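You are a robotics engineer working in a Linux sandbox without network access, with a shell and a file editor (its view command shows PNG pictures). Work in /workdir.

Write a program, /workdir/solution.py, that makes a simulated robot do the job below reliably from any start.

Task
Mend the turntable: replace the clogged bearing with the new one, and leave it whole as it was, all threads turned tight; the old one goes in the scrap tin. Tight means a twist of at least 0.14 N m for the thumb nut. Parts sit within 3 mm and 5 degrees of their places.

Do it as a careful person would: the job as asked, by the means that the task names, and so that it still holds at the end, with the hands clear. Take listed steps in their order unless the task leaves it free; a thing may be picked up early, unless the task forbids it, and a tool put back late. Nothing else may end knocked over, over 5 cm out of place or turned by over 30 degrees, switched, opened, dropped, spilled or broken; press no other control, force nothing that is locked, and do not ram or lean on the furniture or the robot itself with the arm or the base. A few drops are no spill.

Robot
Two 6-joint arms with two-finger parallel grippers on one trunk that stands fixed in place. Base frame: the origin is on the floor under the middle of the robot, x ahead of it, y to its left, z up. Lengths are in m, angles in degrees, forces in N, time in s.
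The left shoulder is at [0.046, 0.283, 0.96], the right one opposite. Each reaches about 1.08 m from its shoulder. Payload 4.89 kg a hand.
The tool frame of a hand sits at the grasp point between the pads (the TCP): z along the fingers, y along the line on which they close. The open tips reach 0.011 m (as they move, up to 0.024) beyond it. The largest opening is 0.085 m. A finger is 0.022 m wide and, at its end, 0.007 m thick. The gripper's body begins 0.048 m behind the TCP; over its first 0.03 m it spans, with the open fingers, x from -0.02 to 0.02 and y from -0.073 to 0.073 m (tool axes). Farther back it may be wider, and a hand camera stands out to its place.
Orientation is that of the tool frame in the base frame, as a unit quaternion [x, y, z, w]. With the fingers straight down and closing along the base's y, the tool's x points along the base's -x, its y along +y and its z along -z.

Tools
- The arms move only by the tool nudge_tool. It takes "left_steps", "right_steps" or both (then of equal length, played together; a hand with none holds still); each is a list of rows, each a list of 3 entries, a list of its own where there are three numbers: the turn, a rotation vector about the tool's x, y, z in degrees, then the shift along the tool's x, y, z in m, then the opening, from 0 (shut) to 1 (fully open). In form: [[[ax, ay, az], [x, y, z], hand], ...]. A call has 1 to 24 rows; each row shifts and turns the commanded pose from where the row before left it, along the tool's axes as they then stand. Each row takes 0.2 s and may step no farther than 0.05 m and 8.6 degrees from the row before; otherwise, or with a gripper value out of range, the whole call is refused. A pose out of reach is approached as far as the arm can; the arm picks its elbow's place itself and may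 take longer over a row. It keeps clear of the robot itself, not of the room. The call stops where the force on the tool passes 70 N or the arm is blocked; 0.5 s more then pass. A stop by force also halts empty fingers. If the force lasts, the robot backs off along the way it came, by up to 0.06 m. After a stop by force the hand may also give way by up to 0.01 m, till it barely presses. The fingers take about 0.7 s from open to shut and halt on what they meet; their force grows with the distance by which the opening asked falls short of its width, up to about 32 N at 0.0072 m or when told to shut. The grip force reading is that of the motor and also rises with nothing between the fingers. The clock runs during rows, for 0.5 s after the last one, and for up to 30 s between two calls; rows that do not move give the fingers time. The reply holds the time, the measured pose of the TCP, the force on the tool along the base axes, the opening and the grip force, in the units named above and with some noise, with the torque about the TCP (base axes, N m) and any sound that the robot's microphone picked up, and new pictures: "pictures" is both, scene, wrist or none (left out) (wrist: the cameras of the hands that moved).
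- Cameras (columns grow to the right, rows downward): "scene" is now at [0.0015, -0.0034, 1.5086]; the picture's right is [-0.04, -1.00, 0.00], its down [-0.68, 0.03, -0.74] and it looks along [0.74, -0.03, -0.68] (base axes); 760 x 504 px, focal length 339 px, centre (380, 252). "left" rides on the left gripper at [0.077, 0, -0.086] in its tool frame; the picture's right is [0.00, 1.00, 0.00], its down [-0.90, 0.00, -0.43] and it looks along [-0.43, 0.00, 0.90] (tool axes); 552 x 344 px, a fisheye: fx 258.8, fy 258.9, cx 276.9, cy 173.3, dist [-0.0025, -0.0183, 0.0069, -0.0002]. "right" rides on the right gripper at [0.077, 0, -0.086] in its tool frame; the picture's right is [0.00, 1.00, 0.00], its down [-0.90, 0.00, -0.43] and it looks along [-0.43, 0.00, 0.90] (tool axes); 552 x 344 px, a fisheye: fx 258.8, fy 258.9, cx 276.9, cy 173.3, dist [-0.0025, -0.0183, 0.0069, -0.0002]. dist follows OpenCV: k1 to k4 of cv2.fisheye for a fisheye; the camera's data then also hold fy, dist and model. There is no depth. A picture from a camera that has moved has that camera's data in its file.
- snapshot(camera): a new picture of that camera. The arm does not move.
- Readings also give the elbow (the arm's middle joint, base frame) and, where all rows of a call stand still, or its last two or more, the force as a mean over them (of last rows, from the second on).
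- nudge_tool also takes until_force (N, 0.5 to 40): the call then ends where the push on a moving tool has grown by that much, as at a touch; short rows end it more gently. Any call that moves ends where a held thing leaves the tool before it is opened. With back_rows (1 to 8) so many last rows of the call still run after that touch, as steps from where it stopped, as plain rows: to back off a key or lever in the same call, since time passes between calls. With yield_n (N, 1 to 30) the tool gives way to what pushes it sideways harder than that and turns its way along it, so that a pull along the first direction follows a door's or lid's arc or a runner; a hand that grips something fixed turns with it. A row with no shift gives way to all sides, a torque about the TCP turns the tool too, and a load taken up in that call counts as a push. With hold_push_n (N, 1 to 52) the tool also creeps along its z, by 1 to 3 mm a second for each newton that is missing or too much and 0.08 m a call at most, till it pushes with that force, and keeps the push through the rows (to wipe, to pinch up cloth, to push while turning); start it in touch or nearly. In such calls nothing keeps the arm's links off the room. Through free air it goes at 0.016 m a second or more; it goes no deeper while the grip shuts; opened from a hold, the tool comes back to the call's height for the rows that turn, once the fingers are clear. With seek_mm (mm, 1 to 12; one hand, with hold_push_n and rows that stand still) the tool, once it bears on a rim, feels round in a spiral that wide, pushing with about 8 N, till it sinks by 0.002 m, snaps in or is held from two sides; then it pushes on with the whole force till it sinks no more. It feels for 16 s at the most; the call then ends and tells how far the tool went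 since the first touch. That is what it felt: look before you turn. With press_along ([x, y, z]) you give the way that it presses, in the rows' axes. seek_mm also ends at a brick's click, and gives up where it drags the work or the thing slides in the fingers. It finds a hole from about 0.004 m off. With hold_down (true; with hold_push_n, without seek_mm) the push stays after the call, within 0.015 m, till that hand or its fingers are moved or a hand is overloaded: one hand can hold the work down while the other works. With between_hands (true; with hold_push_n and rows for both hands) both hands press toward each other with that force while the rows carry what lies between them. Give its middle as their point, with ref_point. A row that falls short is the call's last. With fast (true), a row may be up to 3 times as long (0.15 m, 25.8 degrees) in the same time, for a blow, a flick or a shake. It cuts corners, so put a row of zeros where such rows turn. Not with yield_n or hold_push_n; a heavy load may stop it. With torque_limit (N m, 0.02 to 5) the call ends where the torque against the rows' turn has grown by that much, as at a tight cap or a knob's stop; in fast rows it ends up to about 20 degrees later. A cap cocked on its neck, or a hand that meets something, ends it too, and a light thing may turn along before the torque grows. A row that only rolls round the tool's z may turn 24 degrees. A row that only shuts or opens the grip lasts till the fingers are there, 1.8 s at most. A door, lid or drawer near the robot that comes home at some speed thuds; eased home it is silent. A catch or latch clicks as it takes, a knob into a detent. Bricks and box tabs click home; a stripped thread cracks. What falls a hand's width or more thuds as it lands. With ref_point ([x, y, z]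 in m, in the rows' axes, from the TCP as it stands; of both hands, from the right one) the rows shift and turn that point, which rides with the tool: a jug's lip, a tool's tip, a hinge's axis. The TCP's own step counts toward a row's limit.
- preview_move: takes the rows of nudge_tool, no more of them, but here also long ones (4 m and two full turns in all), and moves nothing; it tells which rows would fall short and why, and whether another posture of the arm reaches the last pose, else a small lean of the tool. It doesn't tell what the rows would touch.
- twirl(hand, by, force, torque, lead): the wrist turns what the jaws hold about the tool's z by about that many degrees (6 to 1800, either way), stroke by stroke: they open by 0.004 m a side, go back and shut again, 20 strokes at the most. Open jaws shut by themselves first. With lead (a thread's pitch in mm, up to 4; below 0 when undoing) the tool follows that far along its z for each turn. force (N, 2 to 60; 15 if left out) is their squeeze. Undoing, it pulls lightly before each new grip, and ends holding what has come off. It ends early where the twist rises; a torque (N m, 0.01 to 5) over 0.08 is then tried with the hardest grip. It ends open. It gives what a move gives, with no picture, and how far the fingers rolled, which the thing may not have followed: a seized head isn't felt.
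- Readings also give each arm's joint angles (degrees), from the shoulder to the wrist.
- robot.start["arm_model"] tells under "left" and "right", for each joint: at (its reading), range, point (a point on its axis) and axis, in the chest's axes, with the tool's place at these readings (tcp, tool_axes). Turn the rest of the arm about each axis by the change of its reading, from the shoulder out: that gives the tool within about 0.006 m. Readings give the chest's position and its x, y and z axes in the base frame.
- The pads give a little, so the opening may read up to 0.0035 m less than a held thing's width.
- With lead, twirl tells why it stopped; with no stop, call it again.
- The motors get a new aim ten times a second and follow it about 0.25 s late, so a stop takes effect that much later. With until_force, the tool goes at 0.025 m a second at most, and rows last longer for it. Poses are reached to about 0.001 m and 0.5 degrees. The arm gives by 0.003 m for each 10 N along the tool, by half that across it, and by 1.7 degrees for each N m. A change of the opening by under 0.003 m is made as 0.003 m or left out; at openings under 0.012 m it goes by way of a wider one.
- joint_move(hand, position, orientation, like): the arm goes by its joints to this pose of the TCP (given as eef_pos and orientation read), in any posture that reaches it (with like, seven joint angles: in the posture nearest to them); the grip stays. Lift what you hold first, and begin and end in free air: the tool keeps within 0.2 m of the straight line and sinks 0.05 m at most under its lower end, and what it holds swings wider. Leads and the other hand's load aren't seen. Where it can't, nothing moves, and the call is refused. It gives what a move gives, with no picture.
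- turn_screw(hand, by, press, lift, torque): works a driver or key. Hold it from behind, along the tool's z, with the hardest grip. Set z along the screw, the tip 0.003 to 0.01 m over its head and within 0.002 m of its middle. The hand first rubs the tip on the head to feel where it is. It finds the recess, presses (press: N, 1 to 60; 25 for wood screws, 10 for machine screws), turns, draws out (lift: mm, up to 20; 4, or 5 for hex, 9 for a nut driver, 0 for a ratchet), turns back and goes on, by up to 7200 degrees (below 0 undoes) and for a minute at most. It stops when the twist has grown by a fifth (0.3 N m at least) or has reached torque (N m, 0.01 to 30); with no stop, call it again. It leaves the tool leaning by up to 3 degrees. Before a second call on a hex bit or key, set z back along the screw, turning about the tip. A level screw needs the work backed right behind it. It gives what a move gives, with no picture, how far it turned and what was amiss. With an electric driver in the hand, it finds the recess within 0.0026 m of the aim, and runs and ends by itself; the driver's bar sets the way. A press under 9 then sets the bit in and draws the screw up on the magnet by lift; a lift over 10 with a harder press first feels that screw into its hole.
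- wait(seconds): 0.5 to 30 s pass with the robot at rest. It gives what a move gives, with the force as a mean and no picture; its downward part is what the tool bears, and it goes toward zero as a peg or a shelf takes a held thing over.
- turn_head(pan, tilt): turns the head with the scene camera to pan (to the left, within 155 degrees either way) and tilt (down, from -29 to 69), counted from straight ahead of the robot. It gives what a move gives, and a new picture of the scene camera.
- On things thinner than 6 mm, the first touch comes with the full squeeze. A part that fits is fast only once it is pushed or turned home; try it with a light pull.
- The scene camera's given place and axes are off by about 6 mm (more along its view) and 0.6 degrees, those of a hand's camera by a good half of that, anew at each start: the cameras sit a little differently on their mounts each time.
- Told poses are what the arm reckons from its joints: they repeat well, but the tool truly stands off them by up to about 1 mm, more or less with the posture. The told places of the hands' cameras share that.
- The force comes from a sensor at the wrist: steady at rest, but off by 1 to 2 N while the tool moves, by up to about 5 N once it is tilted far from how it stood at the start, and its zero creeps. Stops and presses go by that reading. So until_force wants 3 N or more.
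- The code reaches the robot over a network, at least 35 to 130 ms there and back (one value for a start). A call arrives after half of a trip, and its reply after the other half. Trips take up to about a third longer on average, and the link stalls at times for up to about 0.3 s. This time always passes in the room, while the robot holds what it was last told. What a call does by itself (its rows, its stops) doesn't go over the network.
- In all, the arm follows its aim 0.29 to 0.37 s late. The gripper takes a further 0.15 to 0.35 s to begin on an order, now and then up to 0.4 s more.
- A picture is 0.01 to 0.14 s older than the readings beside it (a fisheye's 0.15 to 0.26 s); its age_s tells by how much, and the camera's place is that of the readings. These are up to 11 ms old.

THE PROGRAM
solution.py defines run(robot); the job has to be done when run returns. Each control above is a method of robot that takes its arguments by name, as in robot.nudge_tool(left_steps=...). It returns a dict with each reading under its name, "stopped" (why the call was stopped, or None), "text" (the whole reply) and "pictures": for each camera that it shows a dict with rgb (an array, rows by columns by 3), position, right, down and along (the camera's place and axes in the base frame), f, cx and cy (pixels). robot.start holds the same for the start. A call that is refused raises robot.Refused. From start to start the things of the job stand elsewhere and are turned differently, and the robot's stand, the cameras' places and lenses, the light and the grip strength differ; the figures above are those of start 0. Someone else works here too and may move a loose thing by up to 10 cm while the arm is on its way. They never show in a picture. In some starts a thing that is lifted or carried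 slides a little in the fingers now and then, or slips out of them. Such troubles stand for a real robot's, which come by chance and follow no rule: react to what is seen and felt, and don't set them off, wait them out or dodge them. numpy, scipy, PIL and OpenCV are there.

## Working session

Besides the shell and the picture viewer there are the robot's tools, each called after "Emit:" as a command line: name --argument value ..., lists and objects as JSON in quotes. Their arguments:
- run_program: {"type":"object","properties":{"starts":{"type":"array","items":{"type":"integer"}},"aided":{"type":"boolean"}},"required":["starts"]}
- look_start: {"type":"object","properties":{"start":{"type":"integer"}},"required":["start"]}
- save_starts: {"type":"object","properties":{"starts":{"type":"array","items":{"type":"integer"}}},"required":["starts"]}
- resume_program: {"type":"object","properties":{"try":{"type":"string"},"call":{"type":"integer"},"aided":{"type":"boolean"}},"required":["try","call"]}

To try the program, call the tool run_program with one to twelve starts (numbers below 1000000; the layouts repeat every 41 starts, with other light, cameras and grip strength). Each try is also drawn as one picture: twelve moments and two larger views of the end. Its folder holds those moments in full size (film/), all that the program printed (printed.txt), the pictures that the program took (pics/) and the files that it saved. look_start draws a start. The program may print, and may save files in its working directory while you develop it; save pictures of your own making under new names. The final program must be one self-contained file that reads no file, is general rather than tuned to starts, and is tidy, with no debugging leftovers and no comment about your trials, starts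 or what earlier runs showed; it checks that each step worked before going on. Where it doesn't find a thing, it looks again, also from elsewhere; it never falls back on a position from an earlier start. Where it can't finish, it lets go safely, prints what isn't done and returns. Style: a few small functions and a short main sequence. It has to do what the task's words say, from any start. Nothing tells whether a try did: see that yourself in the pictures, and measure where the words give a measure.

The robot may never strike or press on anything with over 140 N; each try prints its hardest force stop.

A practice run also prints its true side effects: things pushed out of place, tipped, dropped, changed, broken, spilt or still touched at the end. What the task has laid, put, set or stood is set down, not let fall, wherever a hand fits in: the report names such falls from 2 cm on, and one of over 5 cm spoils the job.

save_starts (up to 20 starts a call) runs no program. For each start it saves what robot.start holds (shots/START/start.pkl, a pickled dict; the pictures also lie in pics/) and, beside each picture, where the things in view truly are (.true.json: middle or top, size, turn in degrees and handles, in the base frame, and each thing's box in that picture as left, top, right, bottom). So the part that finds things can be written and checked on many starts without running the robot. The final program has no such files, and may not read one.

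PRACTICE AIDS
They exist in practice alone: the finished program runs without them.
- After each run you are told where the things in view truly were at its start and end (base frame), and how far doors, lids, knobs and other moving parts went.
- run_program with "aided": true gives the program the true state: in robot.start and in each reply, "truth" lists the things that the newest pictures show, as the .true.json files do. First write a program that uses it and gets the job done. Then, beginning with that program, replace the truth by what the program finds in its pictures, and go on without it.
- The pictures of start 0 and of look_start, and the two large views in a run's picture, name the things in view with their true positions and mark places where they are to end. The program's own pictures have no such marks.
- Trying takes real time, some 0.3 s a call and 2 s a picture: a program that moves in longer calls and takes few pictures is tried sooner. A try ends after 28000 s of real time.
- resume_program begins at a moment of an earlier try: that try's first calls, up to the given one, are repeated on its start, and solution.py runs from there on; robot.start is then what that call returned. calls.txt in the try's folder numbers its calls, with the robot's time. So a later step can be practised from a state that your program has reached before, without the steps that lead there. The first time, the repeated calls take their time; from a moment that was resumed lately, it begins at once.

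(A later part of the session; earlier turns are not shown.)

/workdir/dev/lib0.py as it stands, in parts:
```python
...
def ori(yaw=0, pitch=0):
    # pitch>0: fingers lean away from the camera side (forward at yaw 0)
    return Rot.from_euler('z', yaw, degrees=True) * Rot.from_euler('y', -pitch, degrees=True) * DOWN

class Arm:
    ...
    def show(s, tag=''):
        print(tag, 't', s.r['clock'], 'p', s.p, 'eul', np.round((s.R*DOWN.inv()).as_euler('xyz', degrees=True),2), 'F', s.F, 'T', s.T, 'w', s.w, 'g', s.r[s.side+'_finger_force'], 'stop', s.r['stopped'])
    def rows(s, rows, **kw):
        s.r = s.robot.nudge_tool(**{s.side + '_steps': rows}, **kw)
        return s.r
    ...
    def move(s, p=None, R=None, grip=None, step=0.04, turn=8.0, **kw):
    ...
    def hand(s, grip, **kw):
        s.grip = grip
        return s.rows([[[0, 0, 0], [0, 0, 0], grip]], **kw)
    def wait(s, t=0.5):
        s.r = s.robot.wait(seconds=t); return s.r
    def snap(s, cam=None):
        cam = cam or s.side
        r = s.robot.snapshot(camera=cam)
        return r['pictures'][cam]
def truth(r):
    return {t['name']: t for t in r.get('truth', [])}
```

```bash
cd /workdir/runs/003_start0; ls . pics; head -c 1500 printed.txt; cat calls.txt | head -30
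```

```text
.:
calls.txt
film
film.png
pics
printed.txt
solution.py

pics:
000_left.json
000_left.png
000_right.json
000_right.png
000_scene.json
000_scene.png
003_left.json
003_left.png
006_left.json
006_left.png
008_left.json
008_left.png
010_left.json
010_left.png
012_left.json
012_left.png
015_left.json
015_left.png
018_left.json
018_left.png
022_left.json
022_left.png
024_left.json
024_left.png
027_left.json
027_left.png
[{'name': 'new bearing', 'centre': [0.735, 0.195, 0.756], 'size': [0.042, 0.042, 0.012], 'yaw': -139.0, 'tilt': 0, 'foot_top_z': [0.75, 0.762]}, {'name': 'ringed plate', 'centre': [0.815, 0.0, 0.81], 'size': [0.14, 0.14, 0.03], 'yaw': -90.0, 'tilt': 0, 'foot_top_z': [0.795, 0.825]}, {'name': 'cork chuck', 'centre': [0.815, 0.0, 0.822], 'size': [0.07, 0.07, 0.039], 'yaw': -90.0, 'tilt': 0, 'foot_top_z': [0.803, 0.842]}, {'name': 'thumb nut', 'centre': [0.815, 0.0, 0.851], 'size': [0.032, 0.032, 0.014], 'yaw': -90.0, 'tilt': 0, 'foot_top_z': [0.844, 0.858]}, {'name': 'scrap tin', 'top': [0.835, -0.24, 0.754], 'size': [0.104, 0.084], 'yaw': -90.0}]
 t 1.9 p [ 0.5002 -0.4002  1.1002] eul [ 0.23 -0.11 -0.  ] F [ 0.1 -0.3  0.2] T [0.03 0.01 0.01] w 0.0853 g 0.0 stop None
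 t 4.2 p [ 7.9950e-01 -1.0000e-04  1.0506e+00] eul [0.11 0.11 0.  ] F [-0.2 -0.7 -0.5] T [ 0.1  -0.02  0.01] w 0.0853 g 0.0 stop None
clock: 4.2
left_eef_pos: [0.7995, -0.0001, 1.0506]
left_orientation: [0.0, 1.0, 0.001, -0.001]
left_ft_force: [-0.2, -0.7, -0.5]
left_torque: [0.1, -0.02, 0.01]
left_gripper_width: 0.0853
left_finger_force: 0.0
left_joint angles: [20.6, 59.6, 0.0, 13.0, 72.5, 90.1, 20.5]
left_elbow: [0.401, 0.2849, 1.1751]
right_eef_pos: [0.5003, -0.4, 1.0998]
right_orientation: [0.0, 1.0, 0.0, 0.0]
right_ft_force: [0.3, 0.2, -0.4]
right_torque: [-0.05, 0.04, 0.01]
right_gripper_width: 0.0853
right_finger_force: 0.1
right_joint angles: [-15.1, -9.6, 0.0, 105.0, 95.5, 90.0, -15.1]
right_elbow: [-0.0051 1.9 s nudge_tool
2 4.2 s nudge_tool
3 4.2 s snapshot
4 6.1 s nudge_tool
5 6.2 s snapshot
6 7.5 s nudge_tool
7 7.5 s snapshot
8 8.8 s nudge_tool
9 8.8 s snapshot
10 10.8 s nudge_tool
11 10.9 s snapshot
12 12.2 s nudge_tool
13 12.2 s snapshot
14 14.4 s nudge_tool
15 15.9 s nudge_tool
16 16.0 s snapshot
17 17.5 s nudge_tool
18 19.2 s nudge_tool
19 19.2 s snapshot
20 21.2 s nudge_tool
21 21.3 s snapshot
22 22.6 s nudge_tool
23 22.6 s snapshot
24 24.9 s nudge_tool
```

```bash
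cd /workdir; cat > dev/mont.py <<'E'
import sys,cv2,numpy as np
# usage: mont.py out cols scale rot files...
out,cols,sc,rot=sys.argv[1],int(sys.argv[2]),float(sys.argv[3]),int(sys.argv[4])
ims=[]
for f in sys.argv[5:]:
    im=cv2.imread(f)
    if rot: im=im[::-1,::-1].copy()
    im=cv2.resize(im,None,fx=sc,fy=sc,interpolation=cv2.INTER_CUBIC)
    cv2.putText(im,f.split('/')[-1],(5,18),0,0.6,(0,255,255),2)
    ims.append(im)
H=max(i.shape[0] for i in ims);W=max(i.shape[1] for i in ims)
ims=[cv2.copyMakeBorder(i,0,H-i.shape[0],0,W-i.shape[1],0) for i in ims]
while len(ims)%cols: ims.append(np.zeros_like(ims[0]))
cv2.imwrite(out,np.vstack([np.hstack(ims[i:i+cols]) for i in range(0,len(ims),cols)]))
E
cd runs/003_start0/pics; python3 ../../../dev/mont.py /tmp/a.png 2 1.7 1 006_left.png 008_left.png 010_left.png 015_left.png;  python3 ../../../dev/mont.py /tmp/b.png 2 1.7 1 018_left.png 022_left.png 024_left.png 027_left.png
```

```text
(no output)
```

View /tmp/a.png

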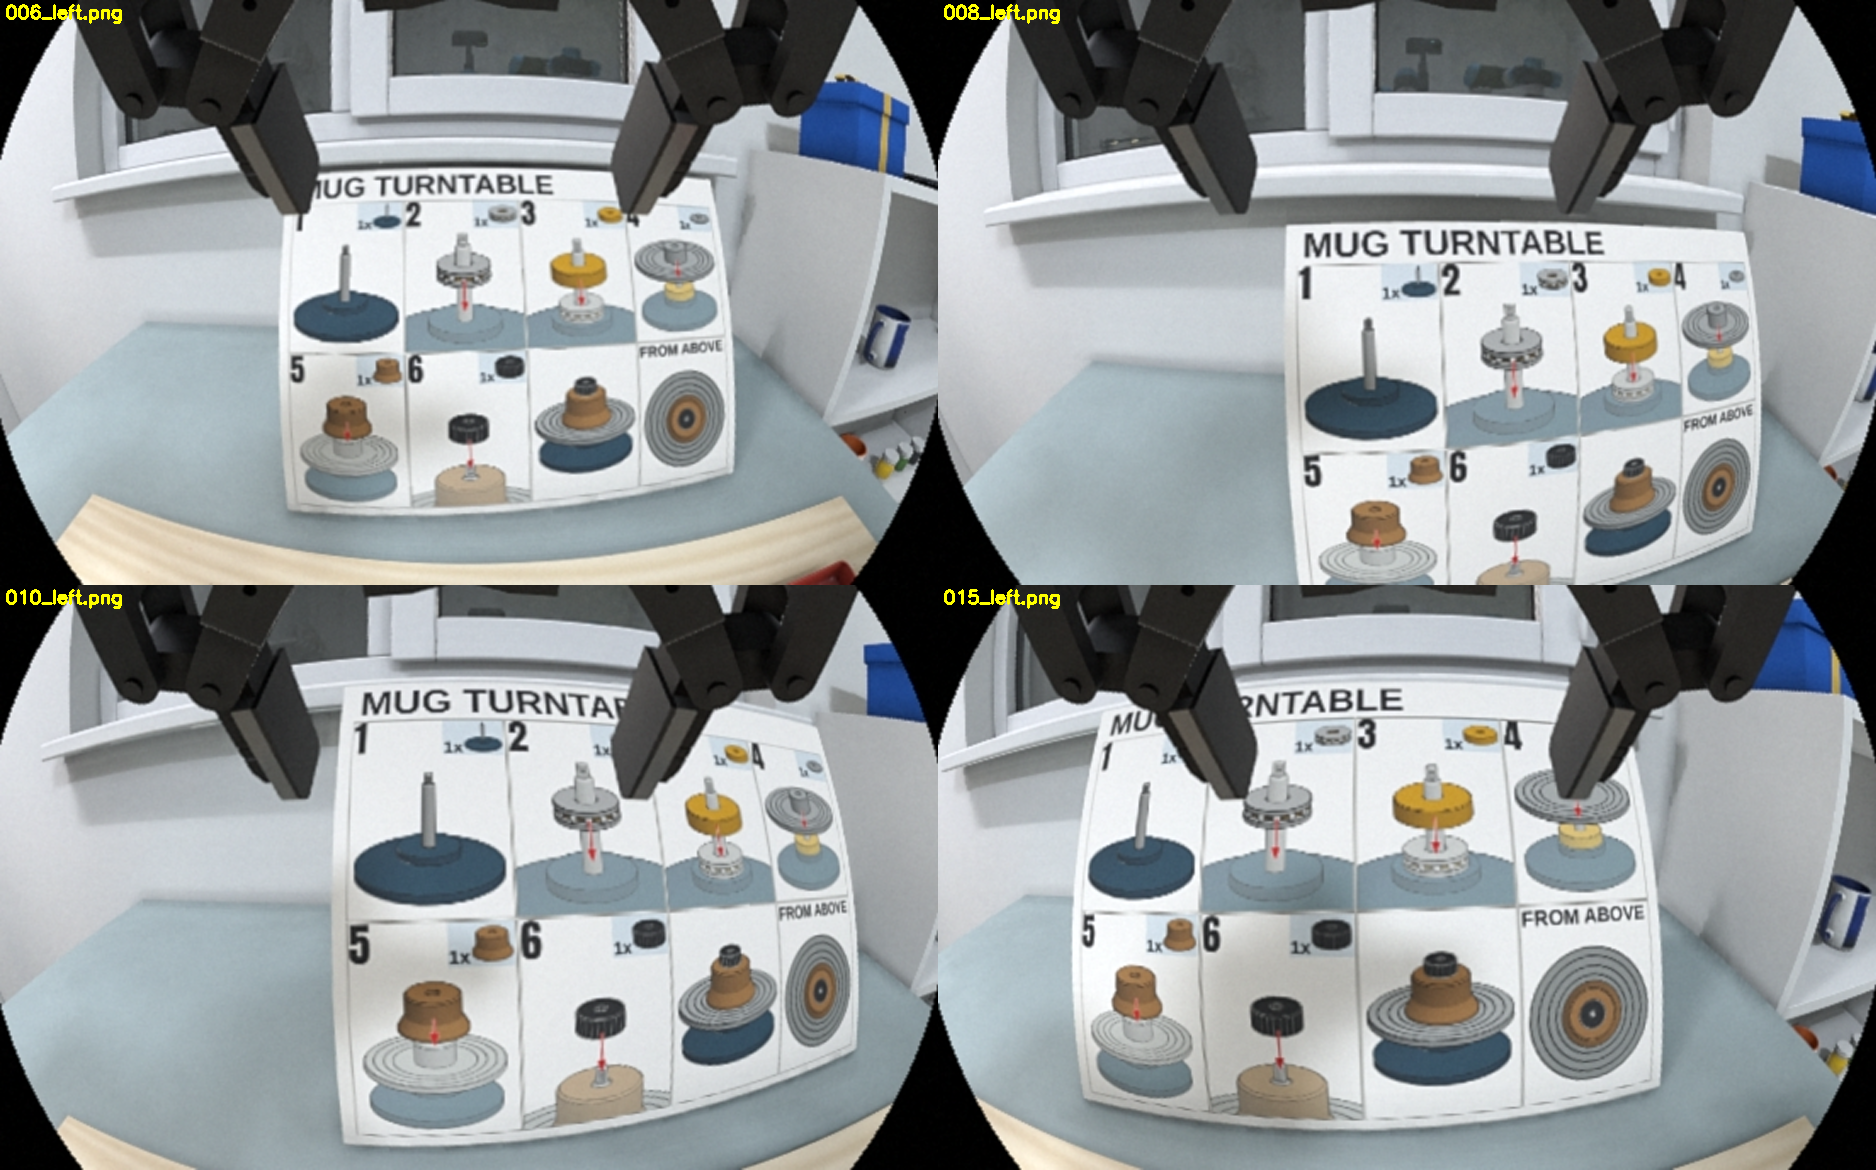

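View /tmp/b.png

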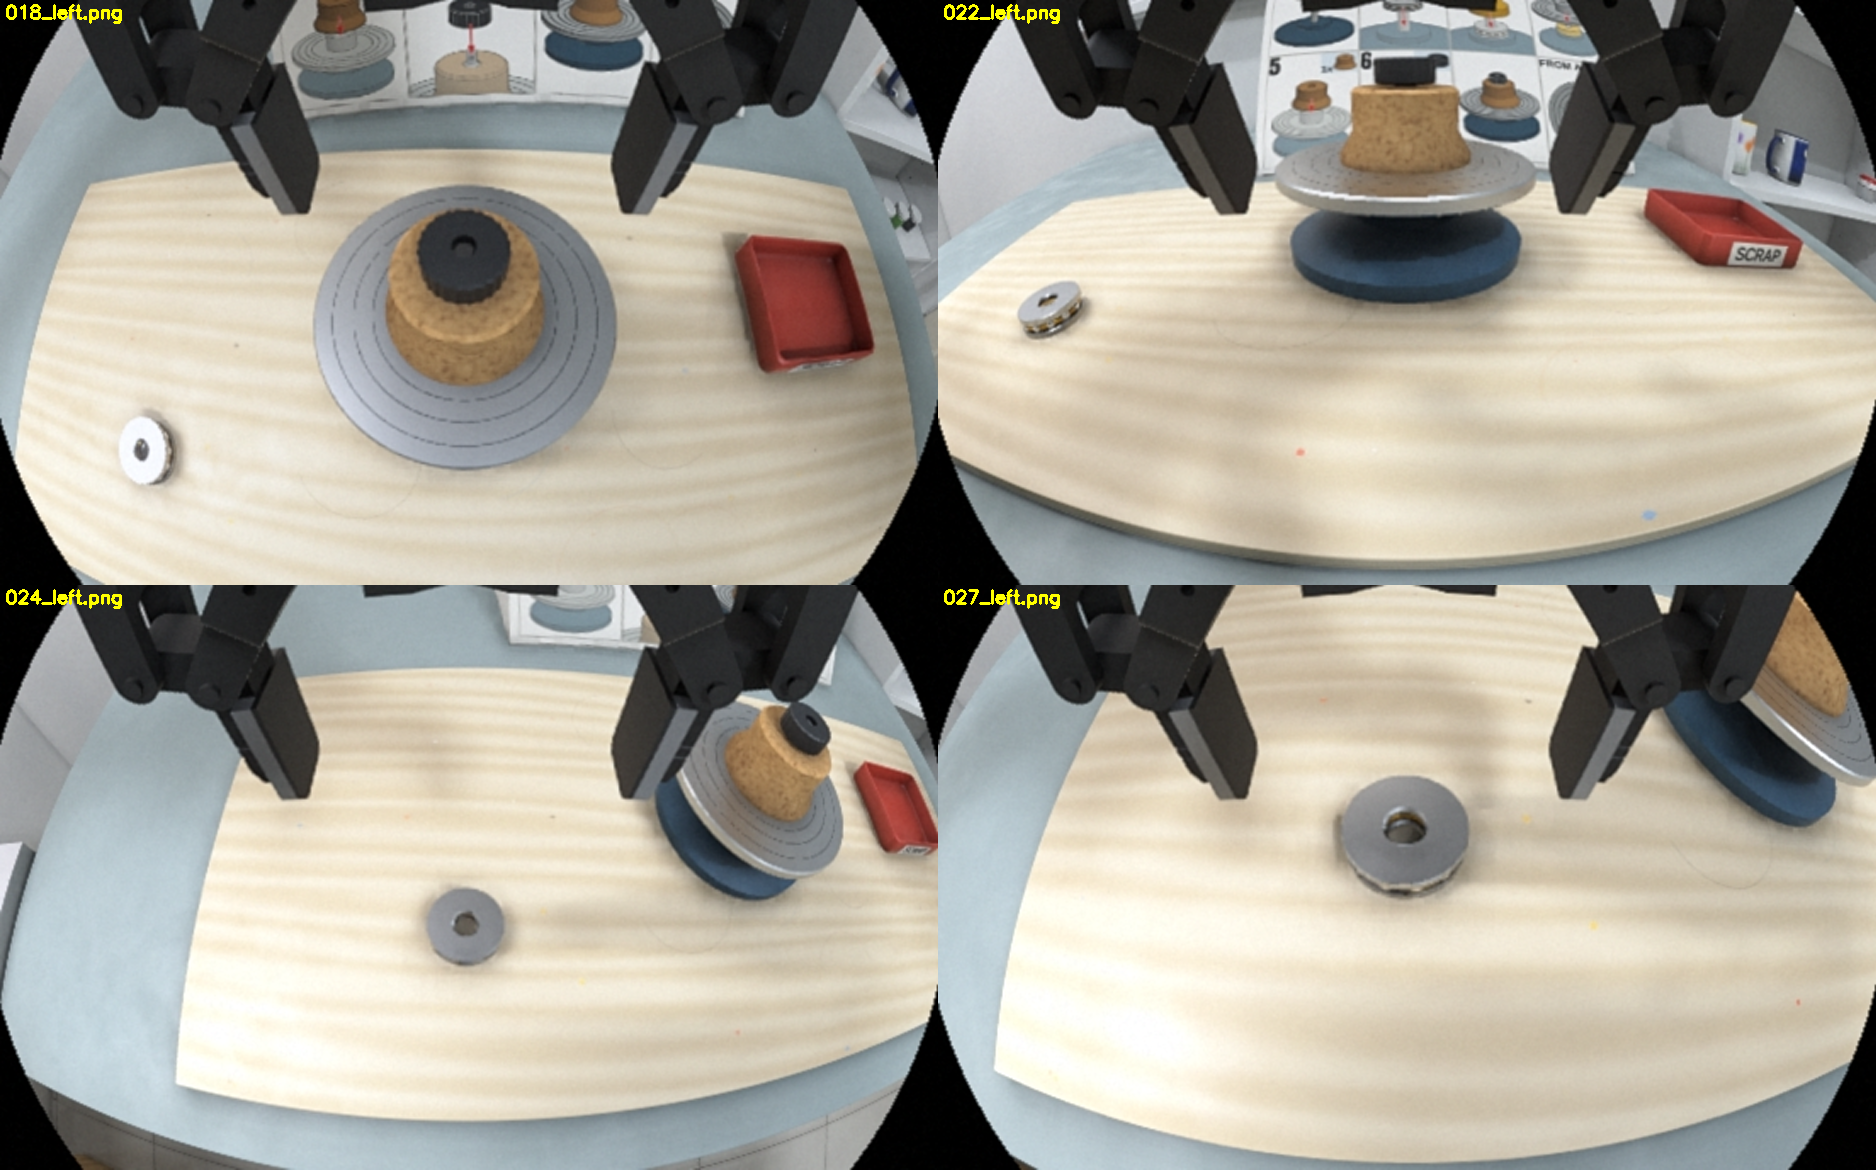

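```bash
cd /workdir; cat dev/lib0.py > solution.py; cat >> solution.py <<'E'
def tr(r, *names):
    for n,t in truth(r).items():
        if not names or n in names: print('    ', n, t.get('centre', t.get('top')), t['size'], t['yaw'], t.get('tilt'), t.get('foot_top_z'))
def run(robot):
    np.set_printoptions(suppress=True, precision=4)
    L = Arm(robot, 'left'); Rr = Arm(robot, 'right')
    L.move([0.70,0.12,0.85], ori(0,0)); L.show('arrive')
    L.wait(); L.show('wait')
    L.wait(); L.show('wait')
    L.rows([[[0,0,0],[0,0,0],1]]); L.show('zero')
    L.rows([[[0,0,0],[0,0,0],1]]); L.show('zero')
    for i in range(3):
        L.rows([[[0,0,0],[0,0.04,0],1]]*2); L.show('y+')
        L.rows([[[0,0,0],[0,-0.04,0],1]]*2); L.show('y-')
    L.wait(); L.show('wait')
    for g in (1, .7, .5, .37, 0.1):
        L.move([0.70,0.12,0.782], ori(0,0)); L.hand(g); L.show('g')
        L.move([0.70,0.12,0.75], step=0.002, until_force=3); L.show('touch'); 
        L.wait(); L.show('wait')
    print(L.r['text'])
    L.move([0.70,0.12,0.92], ori(0,0), grip=.6)
    L.move([0.815,0.0,0.92], ori(0,0)); L.show()
    L.move([0.815,0.0,0.870], ori(0,0)); L.show()
    L.move([0.815,0.0,0.870], ori(0,0)); L.show()
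    L.snap()
    L.r = robot.twirl(hand='left', by=-360, lead=-1.25, force=30); L.show('twirl'); print(L.r['text'])
    r = robot.snapshot(camera='left'); tr(r)
    L.r = robot.twirl(hand='left', by=-1800, lead=-1.25); L.show('twirl'); print(L.r['text'])
    r = robot.snapshot(camera='left'); tr(r)
E
```

```text
(no output)
```

Emit:
run_program --starts '[0]' --aided true

```text
start 0: the program ran to its end; ended at 166 s after 41 calls; force stops 0; side effects: none; picture: runs/004_start0/film.png
truly, at the start (base frame, m): new bearing middle [0.735, 0.195, 0.756], turned -139.0 degrees; ringed plate middle [0.815, 0.0, 0.81], turned -90.0 degrees; cork chuck middle [0.815, 0.0, 0.822], turned -90.0 degrees; thumb nut middle [0.815, 0.0, 0.851], turned -90.0 degrees; scrap tin top [0.835, -0.24, 0.754], turned -90.0 degrees
truly, at the end (base frame, m): new bearing middle [0.735, 0.195, 0.756], turned -139.0 degrees; ringed plate middle [0.815, 0.0, 0.81], turned -90.0 degrees; cork chuck middle [0.815, 0.0, 0.822], turned -90.0 degrees; thumb nut middle [0.815, 0.0, 0.855], turned 39.0 degrees; scrap tin top [0.835, -0.24, 0.754], turned -90.0 degrees; turntable foot middle [0.815, 0.0, 0.802], turned -90.0 degrees; repair ware board middle [0.795, 0.0, 0.745], turned -90.0 degrees; scrap tin middle [0.835, -0.24, 0.762], turned -90.0 degrees; turntable leaflet middle [1.116, -0.047, 0.873], turned -86.0 degrees
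1.3]
right_elbow: [0.072, -0.4099, 1.3849]
chest position: [0.0, 0.0002, 0.96]
chest axes: [[1.0, 0.0, 0.0], [0.0, 1.0, 0.0], [0.0, 0.0, 1.0]]
head pan, tilt: [-2.2, 42.5]
fingers rolled: -360.0
strokes: 5
     new bearing [0.735, 0.195, 0.756] [0.042, 0.042, 0.012] -139.0 0 [0.75, 0.762]
     ringed plate [0.815, 0.0, 0.81] [0.14, 0.14, 0.03] -90.0 0 [0.795, 0.825]
     cork chuck [0.815, 0.0, 0.822] [0.07, 0.07, 0.039] -90.0 0 [0.803, 0.842]
     thumb nut [0.815, 0.0, 0.852] [0.032, 0.032, 0.014] -90.0 0 [0.845, 0.859]
     scrap tin [0.835, -0.24, 0.762] [0.11, 0.09, 0.024] -90.0 0 [0.75, 0.774]
     turntable foot [0.815, 0.0, 0.802] [0.132, 0.132, 0.104] -90.0 0 [0.75, 0.854]
     repair ware board [0.795, 0.0, 0.745] [0.74, 0.33, 0.01] -90.0 0 [0.74, 0.75]
     turntable leaflet [1.116, -0.047, 0.873] [0.42, 0.193, 0.265] -86.0 0 [0.74, 1.005]
twirl t 166.2 p [0.8151 0.0002 0.8752] eul [  0.77  -0.01 128.82] F [ 0.7 -0.6 -0.1] T [0.1  0.07 0.  ] w 0.0481 g 0.1 stop None
clock: 166.2
left_eef_pos: [0.8151, 0.0002, 0.8752]
left_orientation: [0.902, -0.432, -0.003, 0.006]
left_ft_force: [0.7, -0.6, -0.1]
left_mean force: [0.81, -0.5, 0.01]
left_torque: [0.1, 0.07, 0.0]
left_gripper_width: 0.0481
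left_finger_force: 0.1
left_joint angles: [20.0, 59.7, 0.0, 38.5, 97.9, 89.4, 148.8]
left_elbow: [0.4029, 0.2881, 1.174]
right_eef_pos: [0.5272, -0.1896, 1.0987]
right_orientation: [0.0, 1.0, 0.001, 0.0]
right_ft_force: [-0.1, 0.2, 0.1]
right_mean force: [-0.01, 0.21, -0.11]
right_torque: [-0.03, -0.04, 0.02]
right_gripper_width: 0.0853
right_finger_force: 0.0
right_joint angles: [11.3, 1.9, 0.0, 94.6, 96.5, 89.9, 11.3]
right_elbow: [0.072, -0.4099, 1.3849]
chest position: [0.0, 0.0002, 0.96]
chest axes: [[1.0, 0.0, 0.0], [0.0, 1.0, 0.0], [0.0, 0.0, 1.0]]
head pan, tilt: [-2.2, 42.5]
fingers rolled: -850.0
strokes: 6
     new bearing [0.735, 0.195, 0.756] [0.042, 0.042, 0.012] -139.0 0 [0.75, 0.762]
     ringed plate [0.815, 0.0, 0.81] [0.14, 0.14, 0.03] -90.0 0 [0.795, 0.825]
     cork chuck [0.815, 0.0, 0.822] [0.07, 0.07, 0.039] -90.0 0 [0.803, 0.842]
     thumb nut [0.815, 0.0, 0.855] [0.032, 0.032, 0.014] 39.0 0 [0.848, 0.862]
     scrap tin [0.835, -0.24, 0.762] [0.11, 0.09, 0.024] -90.0 0 [0.75, 0.774]
     turntable foot [0.815, 0.0, 0.802] [0.132, 0.132, 0.104] -90.0 0 [0.75, 0.854]
     repair ware board [0.795, 0.0, 0.745] [0.74, 0.33, 0.01] -90.0 0 [0.74, 0.75]
     turntable leaflet [1.116, -0.047, 0.873] [0.42, 0.193, 0.265] -86.0 0 [0.74, 1.005]
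```

```bash
cd /workdir; d=$(ls -d runs/* | tail -1); grep -v "^right\|^chest\|^head\|elbow" $d/printed.txt
```

```text
arrive t 2.3 p [0.7003 0.1199 0.8507] eul [0.11 0.23 0.  ] F [ 0.1  0.  -0.5] T [0.01 0.02 0.01] w 0.0853 g 0.1 stop None
wait t 3.3 p [0.7002 0.1199 0.85  ] eul [0.   0.11 0.  ] F [0.1 0.2 0.2] T [-0.02  0.01  0.01] w 0.0853 g 0.1 stop None
wait t 4.4 p [0.7002 0.1199 0.85  ] eul [0.   0.11 0.  ] F [ 0.1  0.1 -0.5] T [-0.01  0.01  0.02] w 0.0853 g 0.0 stop None
zero t 5.3 p [0.7002 0.1199 0.85  ] eul [0.   0.11 0.  ] F [0.1 0.4 0. ] T [-0.04  0.    0.01] w 0.0853 g 0.1 stop None
zero t 6.2 p [0.7003 0.1199 0.85  ] eul [0.   0.11 0.  ] F [ 0.3  0.  -0.1] T [0.   0.04 0.02] w 0.0853 g 0.1 stop None
y+ t 7.2 p [0.6999 0.2007 0.8505] eul [-0.11  0.11 -0.  ] F [ 0.6  0.  -1. ] T [0.02 0.08 0.  ] w 0.0853 g 0.0 stop None
y- t 8.3 p [0.7005 0.1195 0.8507] eul [0.23 0.11 0.  ] F [ 1.1 -0.9 -1.2] T [ 0.14  0.17 -0.01] w 0.0853 g 0.1 stop None
y+ t 9.4 p [0.7001 0.1998 0.8506] eul [-0.11 -0.   -0.11] F [ 0.6 -1.2 -0.2] T [ 0.19  0.07 -0.01] w 0.0853 g 0.0 stop None
y- t 10.5 p [0.7002 0.1203 0.8505] eul [0.23 0.11 0.  ] F [ 0.   0.1 -0.7] T [0.   0.01 0.  ] w 0.0853 g 0.1 stop None
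y+ t 11.6 p [0.6997 0.1999 0.8503] eul [-0.11  0.    0.  ] F [-0.6 -0.9 -0.1] T [ 0.14 -0.08 -0.01] w 0.0853 g 0.0 stop None
y- t 12.7 p [0.7004 0.1196 0.8504] eul [0.23 0.11 0.  ] F [-0.6 -0.7 -0.8] T [ 0.12 -0.1  -0.01] w 0.0853 g 0.0 stop None
wait t 13.7 p [0.7004 0.12   0.8505] eul [0.   0.11 0.  ] F [-0.5 -0.1 -1. ] T [ 0.03 -0.08  0.01] w 0.0853 g 0.1 stop None
g t 15.7 p [0.6999 0.1198 0.7819] eul [0.   0.11 0.  ] F [-0.4  0.6 -0.9] T [-0.06 -0.06  0.01] w 0.0853 g 0.1 stop None
touch t 18.8 p [0.7    0.1198 0.7606] eul [0.   0.11 0.  ] F [ 0.4 -1.1  0.4] T [0.2  0.05 0.01] w 0.0853 g 0.3 stop stopped in row 13 (left hand): the force on the tool changed by as much as was asked; the commanded pose now lies on the row's line, as far along as the tool got
wait t 19.9 p [0.7    0.1198 0.7606] eul [0.   0.11 0.  ] F [ 0.5 -0.9 -0.3] T [0.15 0.08 0.01] w 0.0853 g 0.1 stop None
g t 22.3 p [0.6997 0.1199 0.7821] eul [ 0.   -0.46  0.  ] F [-0.4 -0.1 -0.7] T [ 0.03 -0.07 -0.01] w 0.0593 g 0.0 stop None
touch t 24.7 p [0.6998 0.1196 0.7688] eul [ 0.   -0.46  0.  ] F [-0.1 -0.6 -0.6] T [ 0.09 -0.02  0.01] w 0.0593 g 0.1 stop stopped in row 9 (left hand): the force on the tool changed by as much as was asked; the commanded pose now lies on the row's line, as far along as the tool got
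wait t 25.7 p [0.6998 0.1197 0.7688] eul [ 0.   -0.46  0.  ] F [ 0.5 -0.3 -1. ] T [0.05 0.06 0.02] w 0.0593 g 0.0 stop None
g t 27.9 p [0.7    0.1207 0.7821] eul [0.   0.11 0.  ] F [ 0.  -0.2 -0.4] T [ 0.05 -0.02  0.  ] w 0.0424 g 0.0 stop None
touch t 30.0 p [0.6999 0.1208 0.7718] eul [0.   0.11 0.  ] F [-0.2 -0.1  0.4] T [ 0.02 -0.03  0.01] w 0.0424 g 0.1 stop stopped in row 8 (left hand): the force on the tool changed by as much as was asked; the commanded pose now lies on the row's line, as far along as the tool got
wait t 31.0 p [0.6999 0.1208 0.7718] eul [0.   0.11 0.  ] F [-0.3  0.  -0.1] T [ 0.02 -0.04  0.01] w 0.0424 g 0.0 stop None
g t 33.2 p [0.6998 0.12   0.7822] eul [0. 0. 0.] F [ 0.2 -0.4 -1.3] T [ 0.08  0.03 -0.01] w 0.0312 g 0.1 stop None
touch t 35.2 p [0.7003 0.1199 0.7731] eul [0.   0.11 0.  ] F [-0.1 -0.7 -0.4] T [ 0.13 -0.01  0.02] w 0.0312 g 0.0 stop stopped in row 7 (left hand): the force on the tool changed by as much as was asked; the commanded pose now lies on the row's line, as far along as the tool got
wait t 36.2 p [0.7003 0.1199 0.7732] eul [0.   0.11 0.  ] F [-0.4 -0.6 -0.7] T [ 0.1  -0.06  0.01] w 0.0312 g 0.1 stop None
g t 38.6 p [0.7002 0.1198 0.7815] eul [0. 0. 0.] F [-0.5 -0.6 -0.5] T [ 0.1  -0.07  0.  ] w 0.0088 g 0.0 stop None
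touch t 40.5 p [0.6998 0.1198 0.7739] eul [0.   0.11 0.  ] F [ 0.5 -0.5  0.2] T [0.09 0.1  0.01] w 0.0088 g 0.1 stop stopped in row 7 (left hand): the force on the tool changed by as much as was asked; the commanded pose now lies on the row's line, as far along as the tool got
wait t 41.5 p [0.6998 0.1197 0.7739] eul [0. 0. 0.] F [ 0.3 -0.5 -0.4] T [0.1  0.04 0.01] w 0.0088 g 0.0 stop None
clock: 41.5
left_eef_pos: [0.6998, 0.1197, 0.7739]
left_orientation: [0.0, 1.0, 0.0, 0.0]
left_ft_force: [0.3, -0.5, -0.4]
left_mean force: [0.45, -0.39, -0.26]
left_torque: [0.1, 0.04, 0.01]
left_gripper_width: 0.0088
left_finger_force: 0.0
left_joint angles: [14.2, 43.7, 0.0, 86.2, 129.9, 90.0, 14.2]
 t 44.7 p [0.8147 0.     0.92  ] eul [0.11 0.   0.  ] F [ 0.   0.2 -1.1] T [-0.03  0.01  0.01] w 0.0512 g 0.0 stop None
 t 45.8 p [0.8149 0.0002 0.869 ] eul [0. 0. 0.] F [ 0.3 -0.1  0.1] T [0.04 0.03 0.02] w 0.0512 g 0.1 stop None
 t 46.7 p [0.8149 0.0004 0.8703] eul [ 0.   -0.11  0.  ] F [ 0.2 -0.8  0. ] T [0.12 0.03 0.01] w 0.0512 g 0.0 stop None
twirl t 96.4 p [0.8147 0.0002 0.8725] eul [-0.11 -0.46 -0.57] F [-0.5 -0.5 -0.9] T [ 0.1  -0.08  0.  ] w 0.0481 g 0.1 stop None
clock: 96.4
left_eef_pos: [0.8147, 0.0002, 0.8725]
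left_orientation: [0.005, 1.0, -0.001, 0.004]
left_ft_force: [-0.5, -0.5, -0.9]
left_mean force: [-0.16, -0.3, -0.57]
left_torque: [0.1, -0.08, 0.0]
left_gripper_width: 0.0481
left_finger_force: 0.1
left_joint angles: [20.2, 59.1, 0.0, 40.3, 99.9, 90.0, 19.6]
fingers rolled: -360.0
strokes: 5
     new bearing [0.735, 0.195, 0.756] [0.042, 0.042, 0.012] -139.0 0 [0.75, 0.762]
     ringed plate [0.815, 0.0, 0.81] [0.14, 0.14, 0.03] -90.0 0 [0.795, 0.825]
     cork chuck [0.815, 0.0, 0.822] [0.07, 0.07, 0.039] -90.0 0 [0.803, 0.842]
     thumb nut [0.815, 0.0, 0.852] [0.032, 0.032, 0.014] -90.0 0 [0.845, 0.859]
     scrap tin [0.835, -0.24, 0.762] [0.11, 0.09, 0.024] -90.0 0 [0.75, 0.774]
     turntable foot [0.815, 0.0, 0.802] [0.132, 0.132, 0.104] -90.0 0 [0.75, 0.854]
     repair ware board [0.795, 0.0, 0.745] [0.74, 0.33, 0.01] -90.0 0 [0.74, 0.75]
     turntable leaflet [1.116, -0.047, 0.873] [0.42, 0.193, 0.265] -86.0 0 [0.74, 1.005]
twirl t 166.2 p [0.8151 0.0002 0.8752] eul [  0.77  -0.01 128.82] F [ 0.7 -0.6 -0.1] T [0.1  0.07 0.  ] w 0.0481 g 0.1 stop None
clock: 166.2
left_eef_pos: [0.8151, 0.0002, 0.8752]
left_orientation: [0.902, -0.432, -0.003, 0.006]
left_ft_force: [0.7, -0.6, -0.1]
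left_mean force: [0.81, -0.5, 0.01]
left_torque: [0.1, 0.07, 0.0]
left_gripper_width: 0.0481
left_finger_force: 0.1
left_joint angles: [20.0, 59.7, 0.0, 38.5, 97.9, 89.4, 148.8]
fingers rolled: -850.0
strokes: 6
     new bearing [0.735, 0.195, 0.756] [0.042, 0.042, 0.012] -139.0 0 [0.75, 0.762]
     ringed plate [0.815, 0.0, 0.81] [0.14, 0.14, 0.03] -90.0 0 [0.795, 0.825]
     cork chuck [0.815, 0.0, 0.822] [0.07, 0.07, 0.039] -90.0 0 [0.803, 0.842]
     thumb nut [0.815, 0.0, 0.855] [0.032, 0.032, 0.014] 39.0 0 [0.848, 0.862]
     scrap tin [0.835, -0.24, 0.762] [0.11, 0.09, 0.024] -90.0 0 [0.75, 0.774]
     turntable foot [0.815, 0.0, 0.802] [0.132, 0.132, 0.104] -90.0 0 [0.75, 0.854]
     repair ware board [0.795, 0.0, 0.745] [0.74, 0.33, 0.01] -90.0 0 [0.74, 0.75]
     turntable leaflet [1.116, -0.047, 0.873] [0.42, 0.193, 0.265] -86.0 0 [0.74, 1.005]
```

```bash
cd /workdir; cat > dev/lib0.py <<'E'
import numpy as np, cv2, pickle, time
from scipy.spatial.transform import Rotation as Rot
np.set_printoptions(suppress=True, precision=4)
DOWN = Rot.from_quat([0, 1, 0, 0])
def ori(yaw=0, pitch=0):
    return Rot.from_euler('z', yaw, degrees=True) * Rot.from_euler('y', -pitch, degrees=True) * DOWN

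class Arm:
    def __init__(s, robot, side):
        s.robot, s.side, s.r = robot, side, robot.start
        s.grip = min(1, s.r[side + '_gripper_width'] / 0.085)
        s.cp, s.cR = s.p, s.R
    @property
    def p(s): return np.array(s.r[s.side + '_eef_pos'], float)
    @property
    def R(s): return Rot.from_quat(s.r[s.side + '_orientation'])
    @property
    def F(s): return np.array(s.r.get(s.side + '_mean force', s.r[s.side + '_ft_force']), float)
    @property
    def T(s): return np.array(s.r[s.side + '_torque'], float)
    @property
    def w(s): return s.r[s.side + '_gripper_width']
    def show(s, tag=''):
        print(tag, 't', s.r['clock'], 'p', s.p, 'eul', np.round((s.R*DOWN.inv()).as_euler('xyz', degrees=True),2), 'F', s.F, 'T', s.T, 'w', s.w, 'g', s.r[s.side+'_finger_force'], 'stop', s.r['stopped'], s.extra())
    def extra(s):
        return [l for l in s.r['text'].split('\n') if not l.startswith(('left_','right_','chest','head','clock','left joints','right joints','stopped'))]
    def rows(s, rows, **kw):
        s.r = s.robot.nudge_tool(**{s.side + '_steps': rows}, **kw)
        for a, d, g in rows:
            s.cp = s.cp + s.cR.apply(d); s.cR = s.cR * Rot.from_rotvec(a, degrees=True)
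        if s.r['stopped'] or set(kw) & {'yield_n','hold_push_n'}: s.sync()
        return s.r
    def sync(s):
        s.cp, s.cR = s.p, s.R
    def plan(s, p, R, step=0.04, turn=8.0):
        p0, R0 = s.cp, s.cR
        rv = (R0.inv() * R).as_rotvec()
        n = max(1, int(np.ceil(max(np.linalg.norm(p - p0) / step, np.degrees(np.linalg.norm(rv)) / turn))))
        out = []
        for i in range(n):
            Ri = R0 * Rot.from_rotvec(rv * i / n)
            out.append([np.degrees(rv / n).tolist(), Ri.inv().apply((p - p0) / n).tolist(), s.grip])
        return out
    def move(s, p=None, R=None, grip=None, step=0.04, turn=8.0, **kw):
        if grip is not None: s.grip = grip
        p = s.cp if p is None else np.array(p, float)
        R = s.cR if R is None else R
        rows = s.plan(p, R, step, turn)
        for i in range(0, len(rows), 24):
            s.rows(rows[i:i + 24], **kw)
            if s.r['stopped']: break
        return s.r
    def hand(s, grip, **kw):
        s.grip = grip
        return s.rows([[[0, 0, 0], [0, 0, 0], grip]], **kw)
    def wait(s, t=0.5):
        s.r = s.robot.wait(seconds=t); return s.r
    def snap(s, cam=None):
        cam = cam or s.side
        r = s.robot.snapshot(camera=cam)
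        s.last = r
        return r['pictures'][cam]
def truth(r):
    return {t['name']: t for t in r.get('truth', [])}
def tr(r, *names):
    for n,t in truth(r).items():
        if (not names and 'leaf' not in n and 'board' not in n) or any(k in n for k in names): print('    ', n, t.get('centre', t.get('top')), t['size'], t['yaw'], t.get('tilt'), t.get('foot_top_z'))
E
cat dev/lib0.py > solution.py; cat >> solution.py <<'E'
def run(robot):
    L = Arm(robot, 'left')
    for i in range(5):
        t=time.time()
        L.r = robot.twirl(hand='left', by=-1800, lead=-1.25); L.show('twirl'); print(time.time()-t)
        L.snap(); tr(L.last,'nut')
        if L.w < 0.036: break
E
```

```text
(no output)
```

Emit:
resume_program --try "runs/004_start0" --call 40 --aided true

```text
start 0: the program ran to its end; ended at 266 s after 4 calls; force stops 0; side effects: chuck nut is still touched; picture: runs/005_start0/film.png
truly, at the start (base frame, m): new bearing middle [0.735, 0.195, 0.756], turned -139.0 degrees; ringed plate middle [0.815, 0.0, 0.81], turned -90.0 degrees; cork chuck middle [0.815, 0.0, 0.822], turned -90.0 degrees; thumb nut middle [0.815, 0.0, 0.851], turned -90.0 degrees; scrap tin top [0.835, -0.24, 0.754], turned -90.0 degrees
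truly, at the end (base frame, m): new bearing middle [0.735, 0.195, 0.756], turned -139.0 degrees; ringed plate middle [0.815, 0.0, 0.81], turned -90.0 degrees; cork chuck middle [0.815, 0.0, 0.822], turned -90.0 degrees; thumb nut middle [0.815, 0.0, 0.863], turned 40.0 degrees; scrap tin top [0.835, -0.24, 0.754], turned -90.0 degrees; turntable foot middle [0.815, 0.0, 0.802], turned -90.0 degrees; repair ware board middle [0.795, 0.0, 0.745], turned -90.0 degrees; scrap tin middle [0.835, -0.24, 0.762], turned -90.0 degrees; turntable leaflet middle [1.116, -0.047, 0.873], turned -86.0 degrees
twirl t 232.8 p [ 0.8147 -0.0001  0.8779] eul [ -0.51   0.27 129.84] F [ 0.44 -1.22 -0.47] T [0.19 0.07 0.  ] w 0.0481 g 0.0 stop None ['fingers rolled: -720.0', 'strokes: 5']
174.24611592292786
     thumb nut [0.815, 0.0, 0.857] [0.032, 0.032, 0.014] 40.0 0 [0.85, 0.864]
twirl t 266.0 p [0.8146 0.0002 0.8845] eul [ -0.1   -0.05 129.84] F [ 0.6 -0.6 -0.7] T [ 0.11  0.08 -0.03] w 0.032 g 31.7 stop it has come off its thread and is still held ['fingers rolled: -360.0', 'strokes: 3']
89.98690557479858
     thumb nut [0.815, 0.0, 0.863] [0.032, 0.032, 0.014] 40.0 1 [0.856, 0.871]
```

```bash
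cd /workdir; d=$(ls -d runs/* | tail -1); tail -5 $d/calls.txt
```

```text
40 166.2 s twirl
41 232.8 s twirl
42 232.8 s snapshot
43 266.0 s twirl
44 266.0 s snapshot
```

```bash
cd /workdir; cat dev/lib0.py > solution.py; cat >> solution.py <<'E'
LOG=[]
def look(A, tag, *names):
    pic = A.snap()
    LOG.append(dict(tag=tag, side=A.side, pic=pic, p=A.p, q=A.R.as_quat(), w=A.w, truth=truth(A.last), j=A.r[A.side+'_joint angles']))
    pickle.dump(LOG, open('log.pkl','wb'))
    if names: tr(A.last, *names)
def tip(w):
    return np.interp(w,[0.009,0.031,0.0424,0.0593,0.0853],[0.0239,0.0231,0.0218,0.0188,0.0106])
def roll(A, deg, dz, **kw):
    n=int(np.ceil(abs(deg)/23.9))
    return A.rows([[[0,0,deg/n],[0,0,dz/n],A.grip]]*n, **kw)
def run(robot):
    T = truth(robot.start); c = np.array(T['thumb nut']['centre'][:2])
    P = lambda dx,dy,z: np.array([c[0]+dx,c[1]+dy,z])
    L = Arm(robot, 'left'); Rr = Arm(robot, 'right')
    L.move(P(-0.13,0.05,1.0), ori(-20,0)); look(L,'over')
    L.move(P(0,0,0.91), ori(-25,0)); look(L,'cal')
    for y in (45,125):
        L.move(None, ori(y,0)); look(L,'cal')
    roll(L, 220, 0); look(L,'cal')
    j=L.r['left_joint angles']; print(j)
    roll(L, j[6]+160, 0); look(L,'cal'); print(L.r['left_joint angles'])
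    L.move(P(0,0,0.871), grip=0.5); L.show()
    for k in range(9):
        L.hand(0); L.show('shut')
        roll(L,-320,-0.00111); L.show('turned')
        if k in (0,3): look(L,'nut','nut','foot')
        if k>=5:
            p0=L.cp.copy()
            L.move(p0+[0,0,0.005], step=0.001, until_force=4); L.show('pull'); look(L,'nut','nut')
            if not L.r['stopped']: break
            L.move(p0)
        L.hand(0.5); roll(L,320,0)
    L.move(P(0,0,0.895)); 
    roll(L, 160, 0); L.move(None, ori(-25,0)); look(L,'held nut','nut')
    def put(A, xy, z, zc, g):
        A.move([xy[0],xy[1],A.cp[2]]); A.move([xy[0],xy[1],z+0.006])
        A.move([xy[0],xy[1],z-0.006], step=0.002, until_force=3); A.show('put')
        A.hand(g); look(A,'put'); A.move(A.cp+[0,0,zc]); look(A,'parked')
    put(L, P(-0.14,0.09,0), 0.775, 0.05, 0.55); tr(L.last,'nut')
    L.move(P(-0.14,0.09,0.90), grip=1); L.move(P(0,0,0.89)); look(L,'chuck')
    L.move(P(0,0,0.836)); look(L,'chuck'); L.hand(0); L.show('chuck'); 
    L.move(P(0,0,0.90), step=0.015); L.show('lifted'); look(L,'held chuck','chuck','plate','foot')
    put(L, P(-0.13,0.0,0), 0.783, 0.05, 1); tr(L.last,'chuck')
    L.move(P(-0.13,0,0.90), grip=1); L.move(P(0,0,0.89)); look(L,'plate')
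    L.move(P(0,0,0.828), grip=.8); look(L,'plate'); L.hand(0); L.show('plate'); 
    L.move(P(0,0,0.90), step=0.015); L.wait(); L.show('lifted'); look(L,'held plate','plate','foot')
    put(L, P(-0.105,-0.135,0), 0.783, 0.05, .8); tr(L.last,'plate')
    L.move(P(-0.105,-0.135,0.89), grip=.8); L.move(P(0,0,0.89)); look(L,'spacer'); tr(L.last)
    L.move(P(-0.03,0.014,0.87), ori(-25,25)); look(L,'spacer')
    L.move(P(-0.05,0.023,0.83), ori(-25,25)); look(L,'spacer')
    L.move(P(-0.03,0.014,0.89), ori(-25,0)); L.move(P(0,0,0.89))
    L.move(P(0,0,0.815)); L.move(P(0,0,0.795), step=0.002, until_force=3); L.show('palm'); look(L,'spacer'); tr(L.last)
    L.move(P(0,0,0.89))
    p0=L.cp.copy()
E

```

```text
(no output)
```

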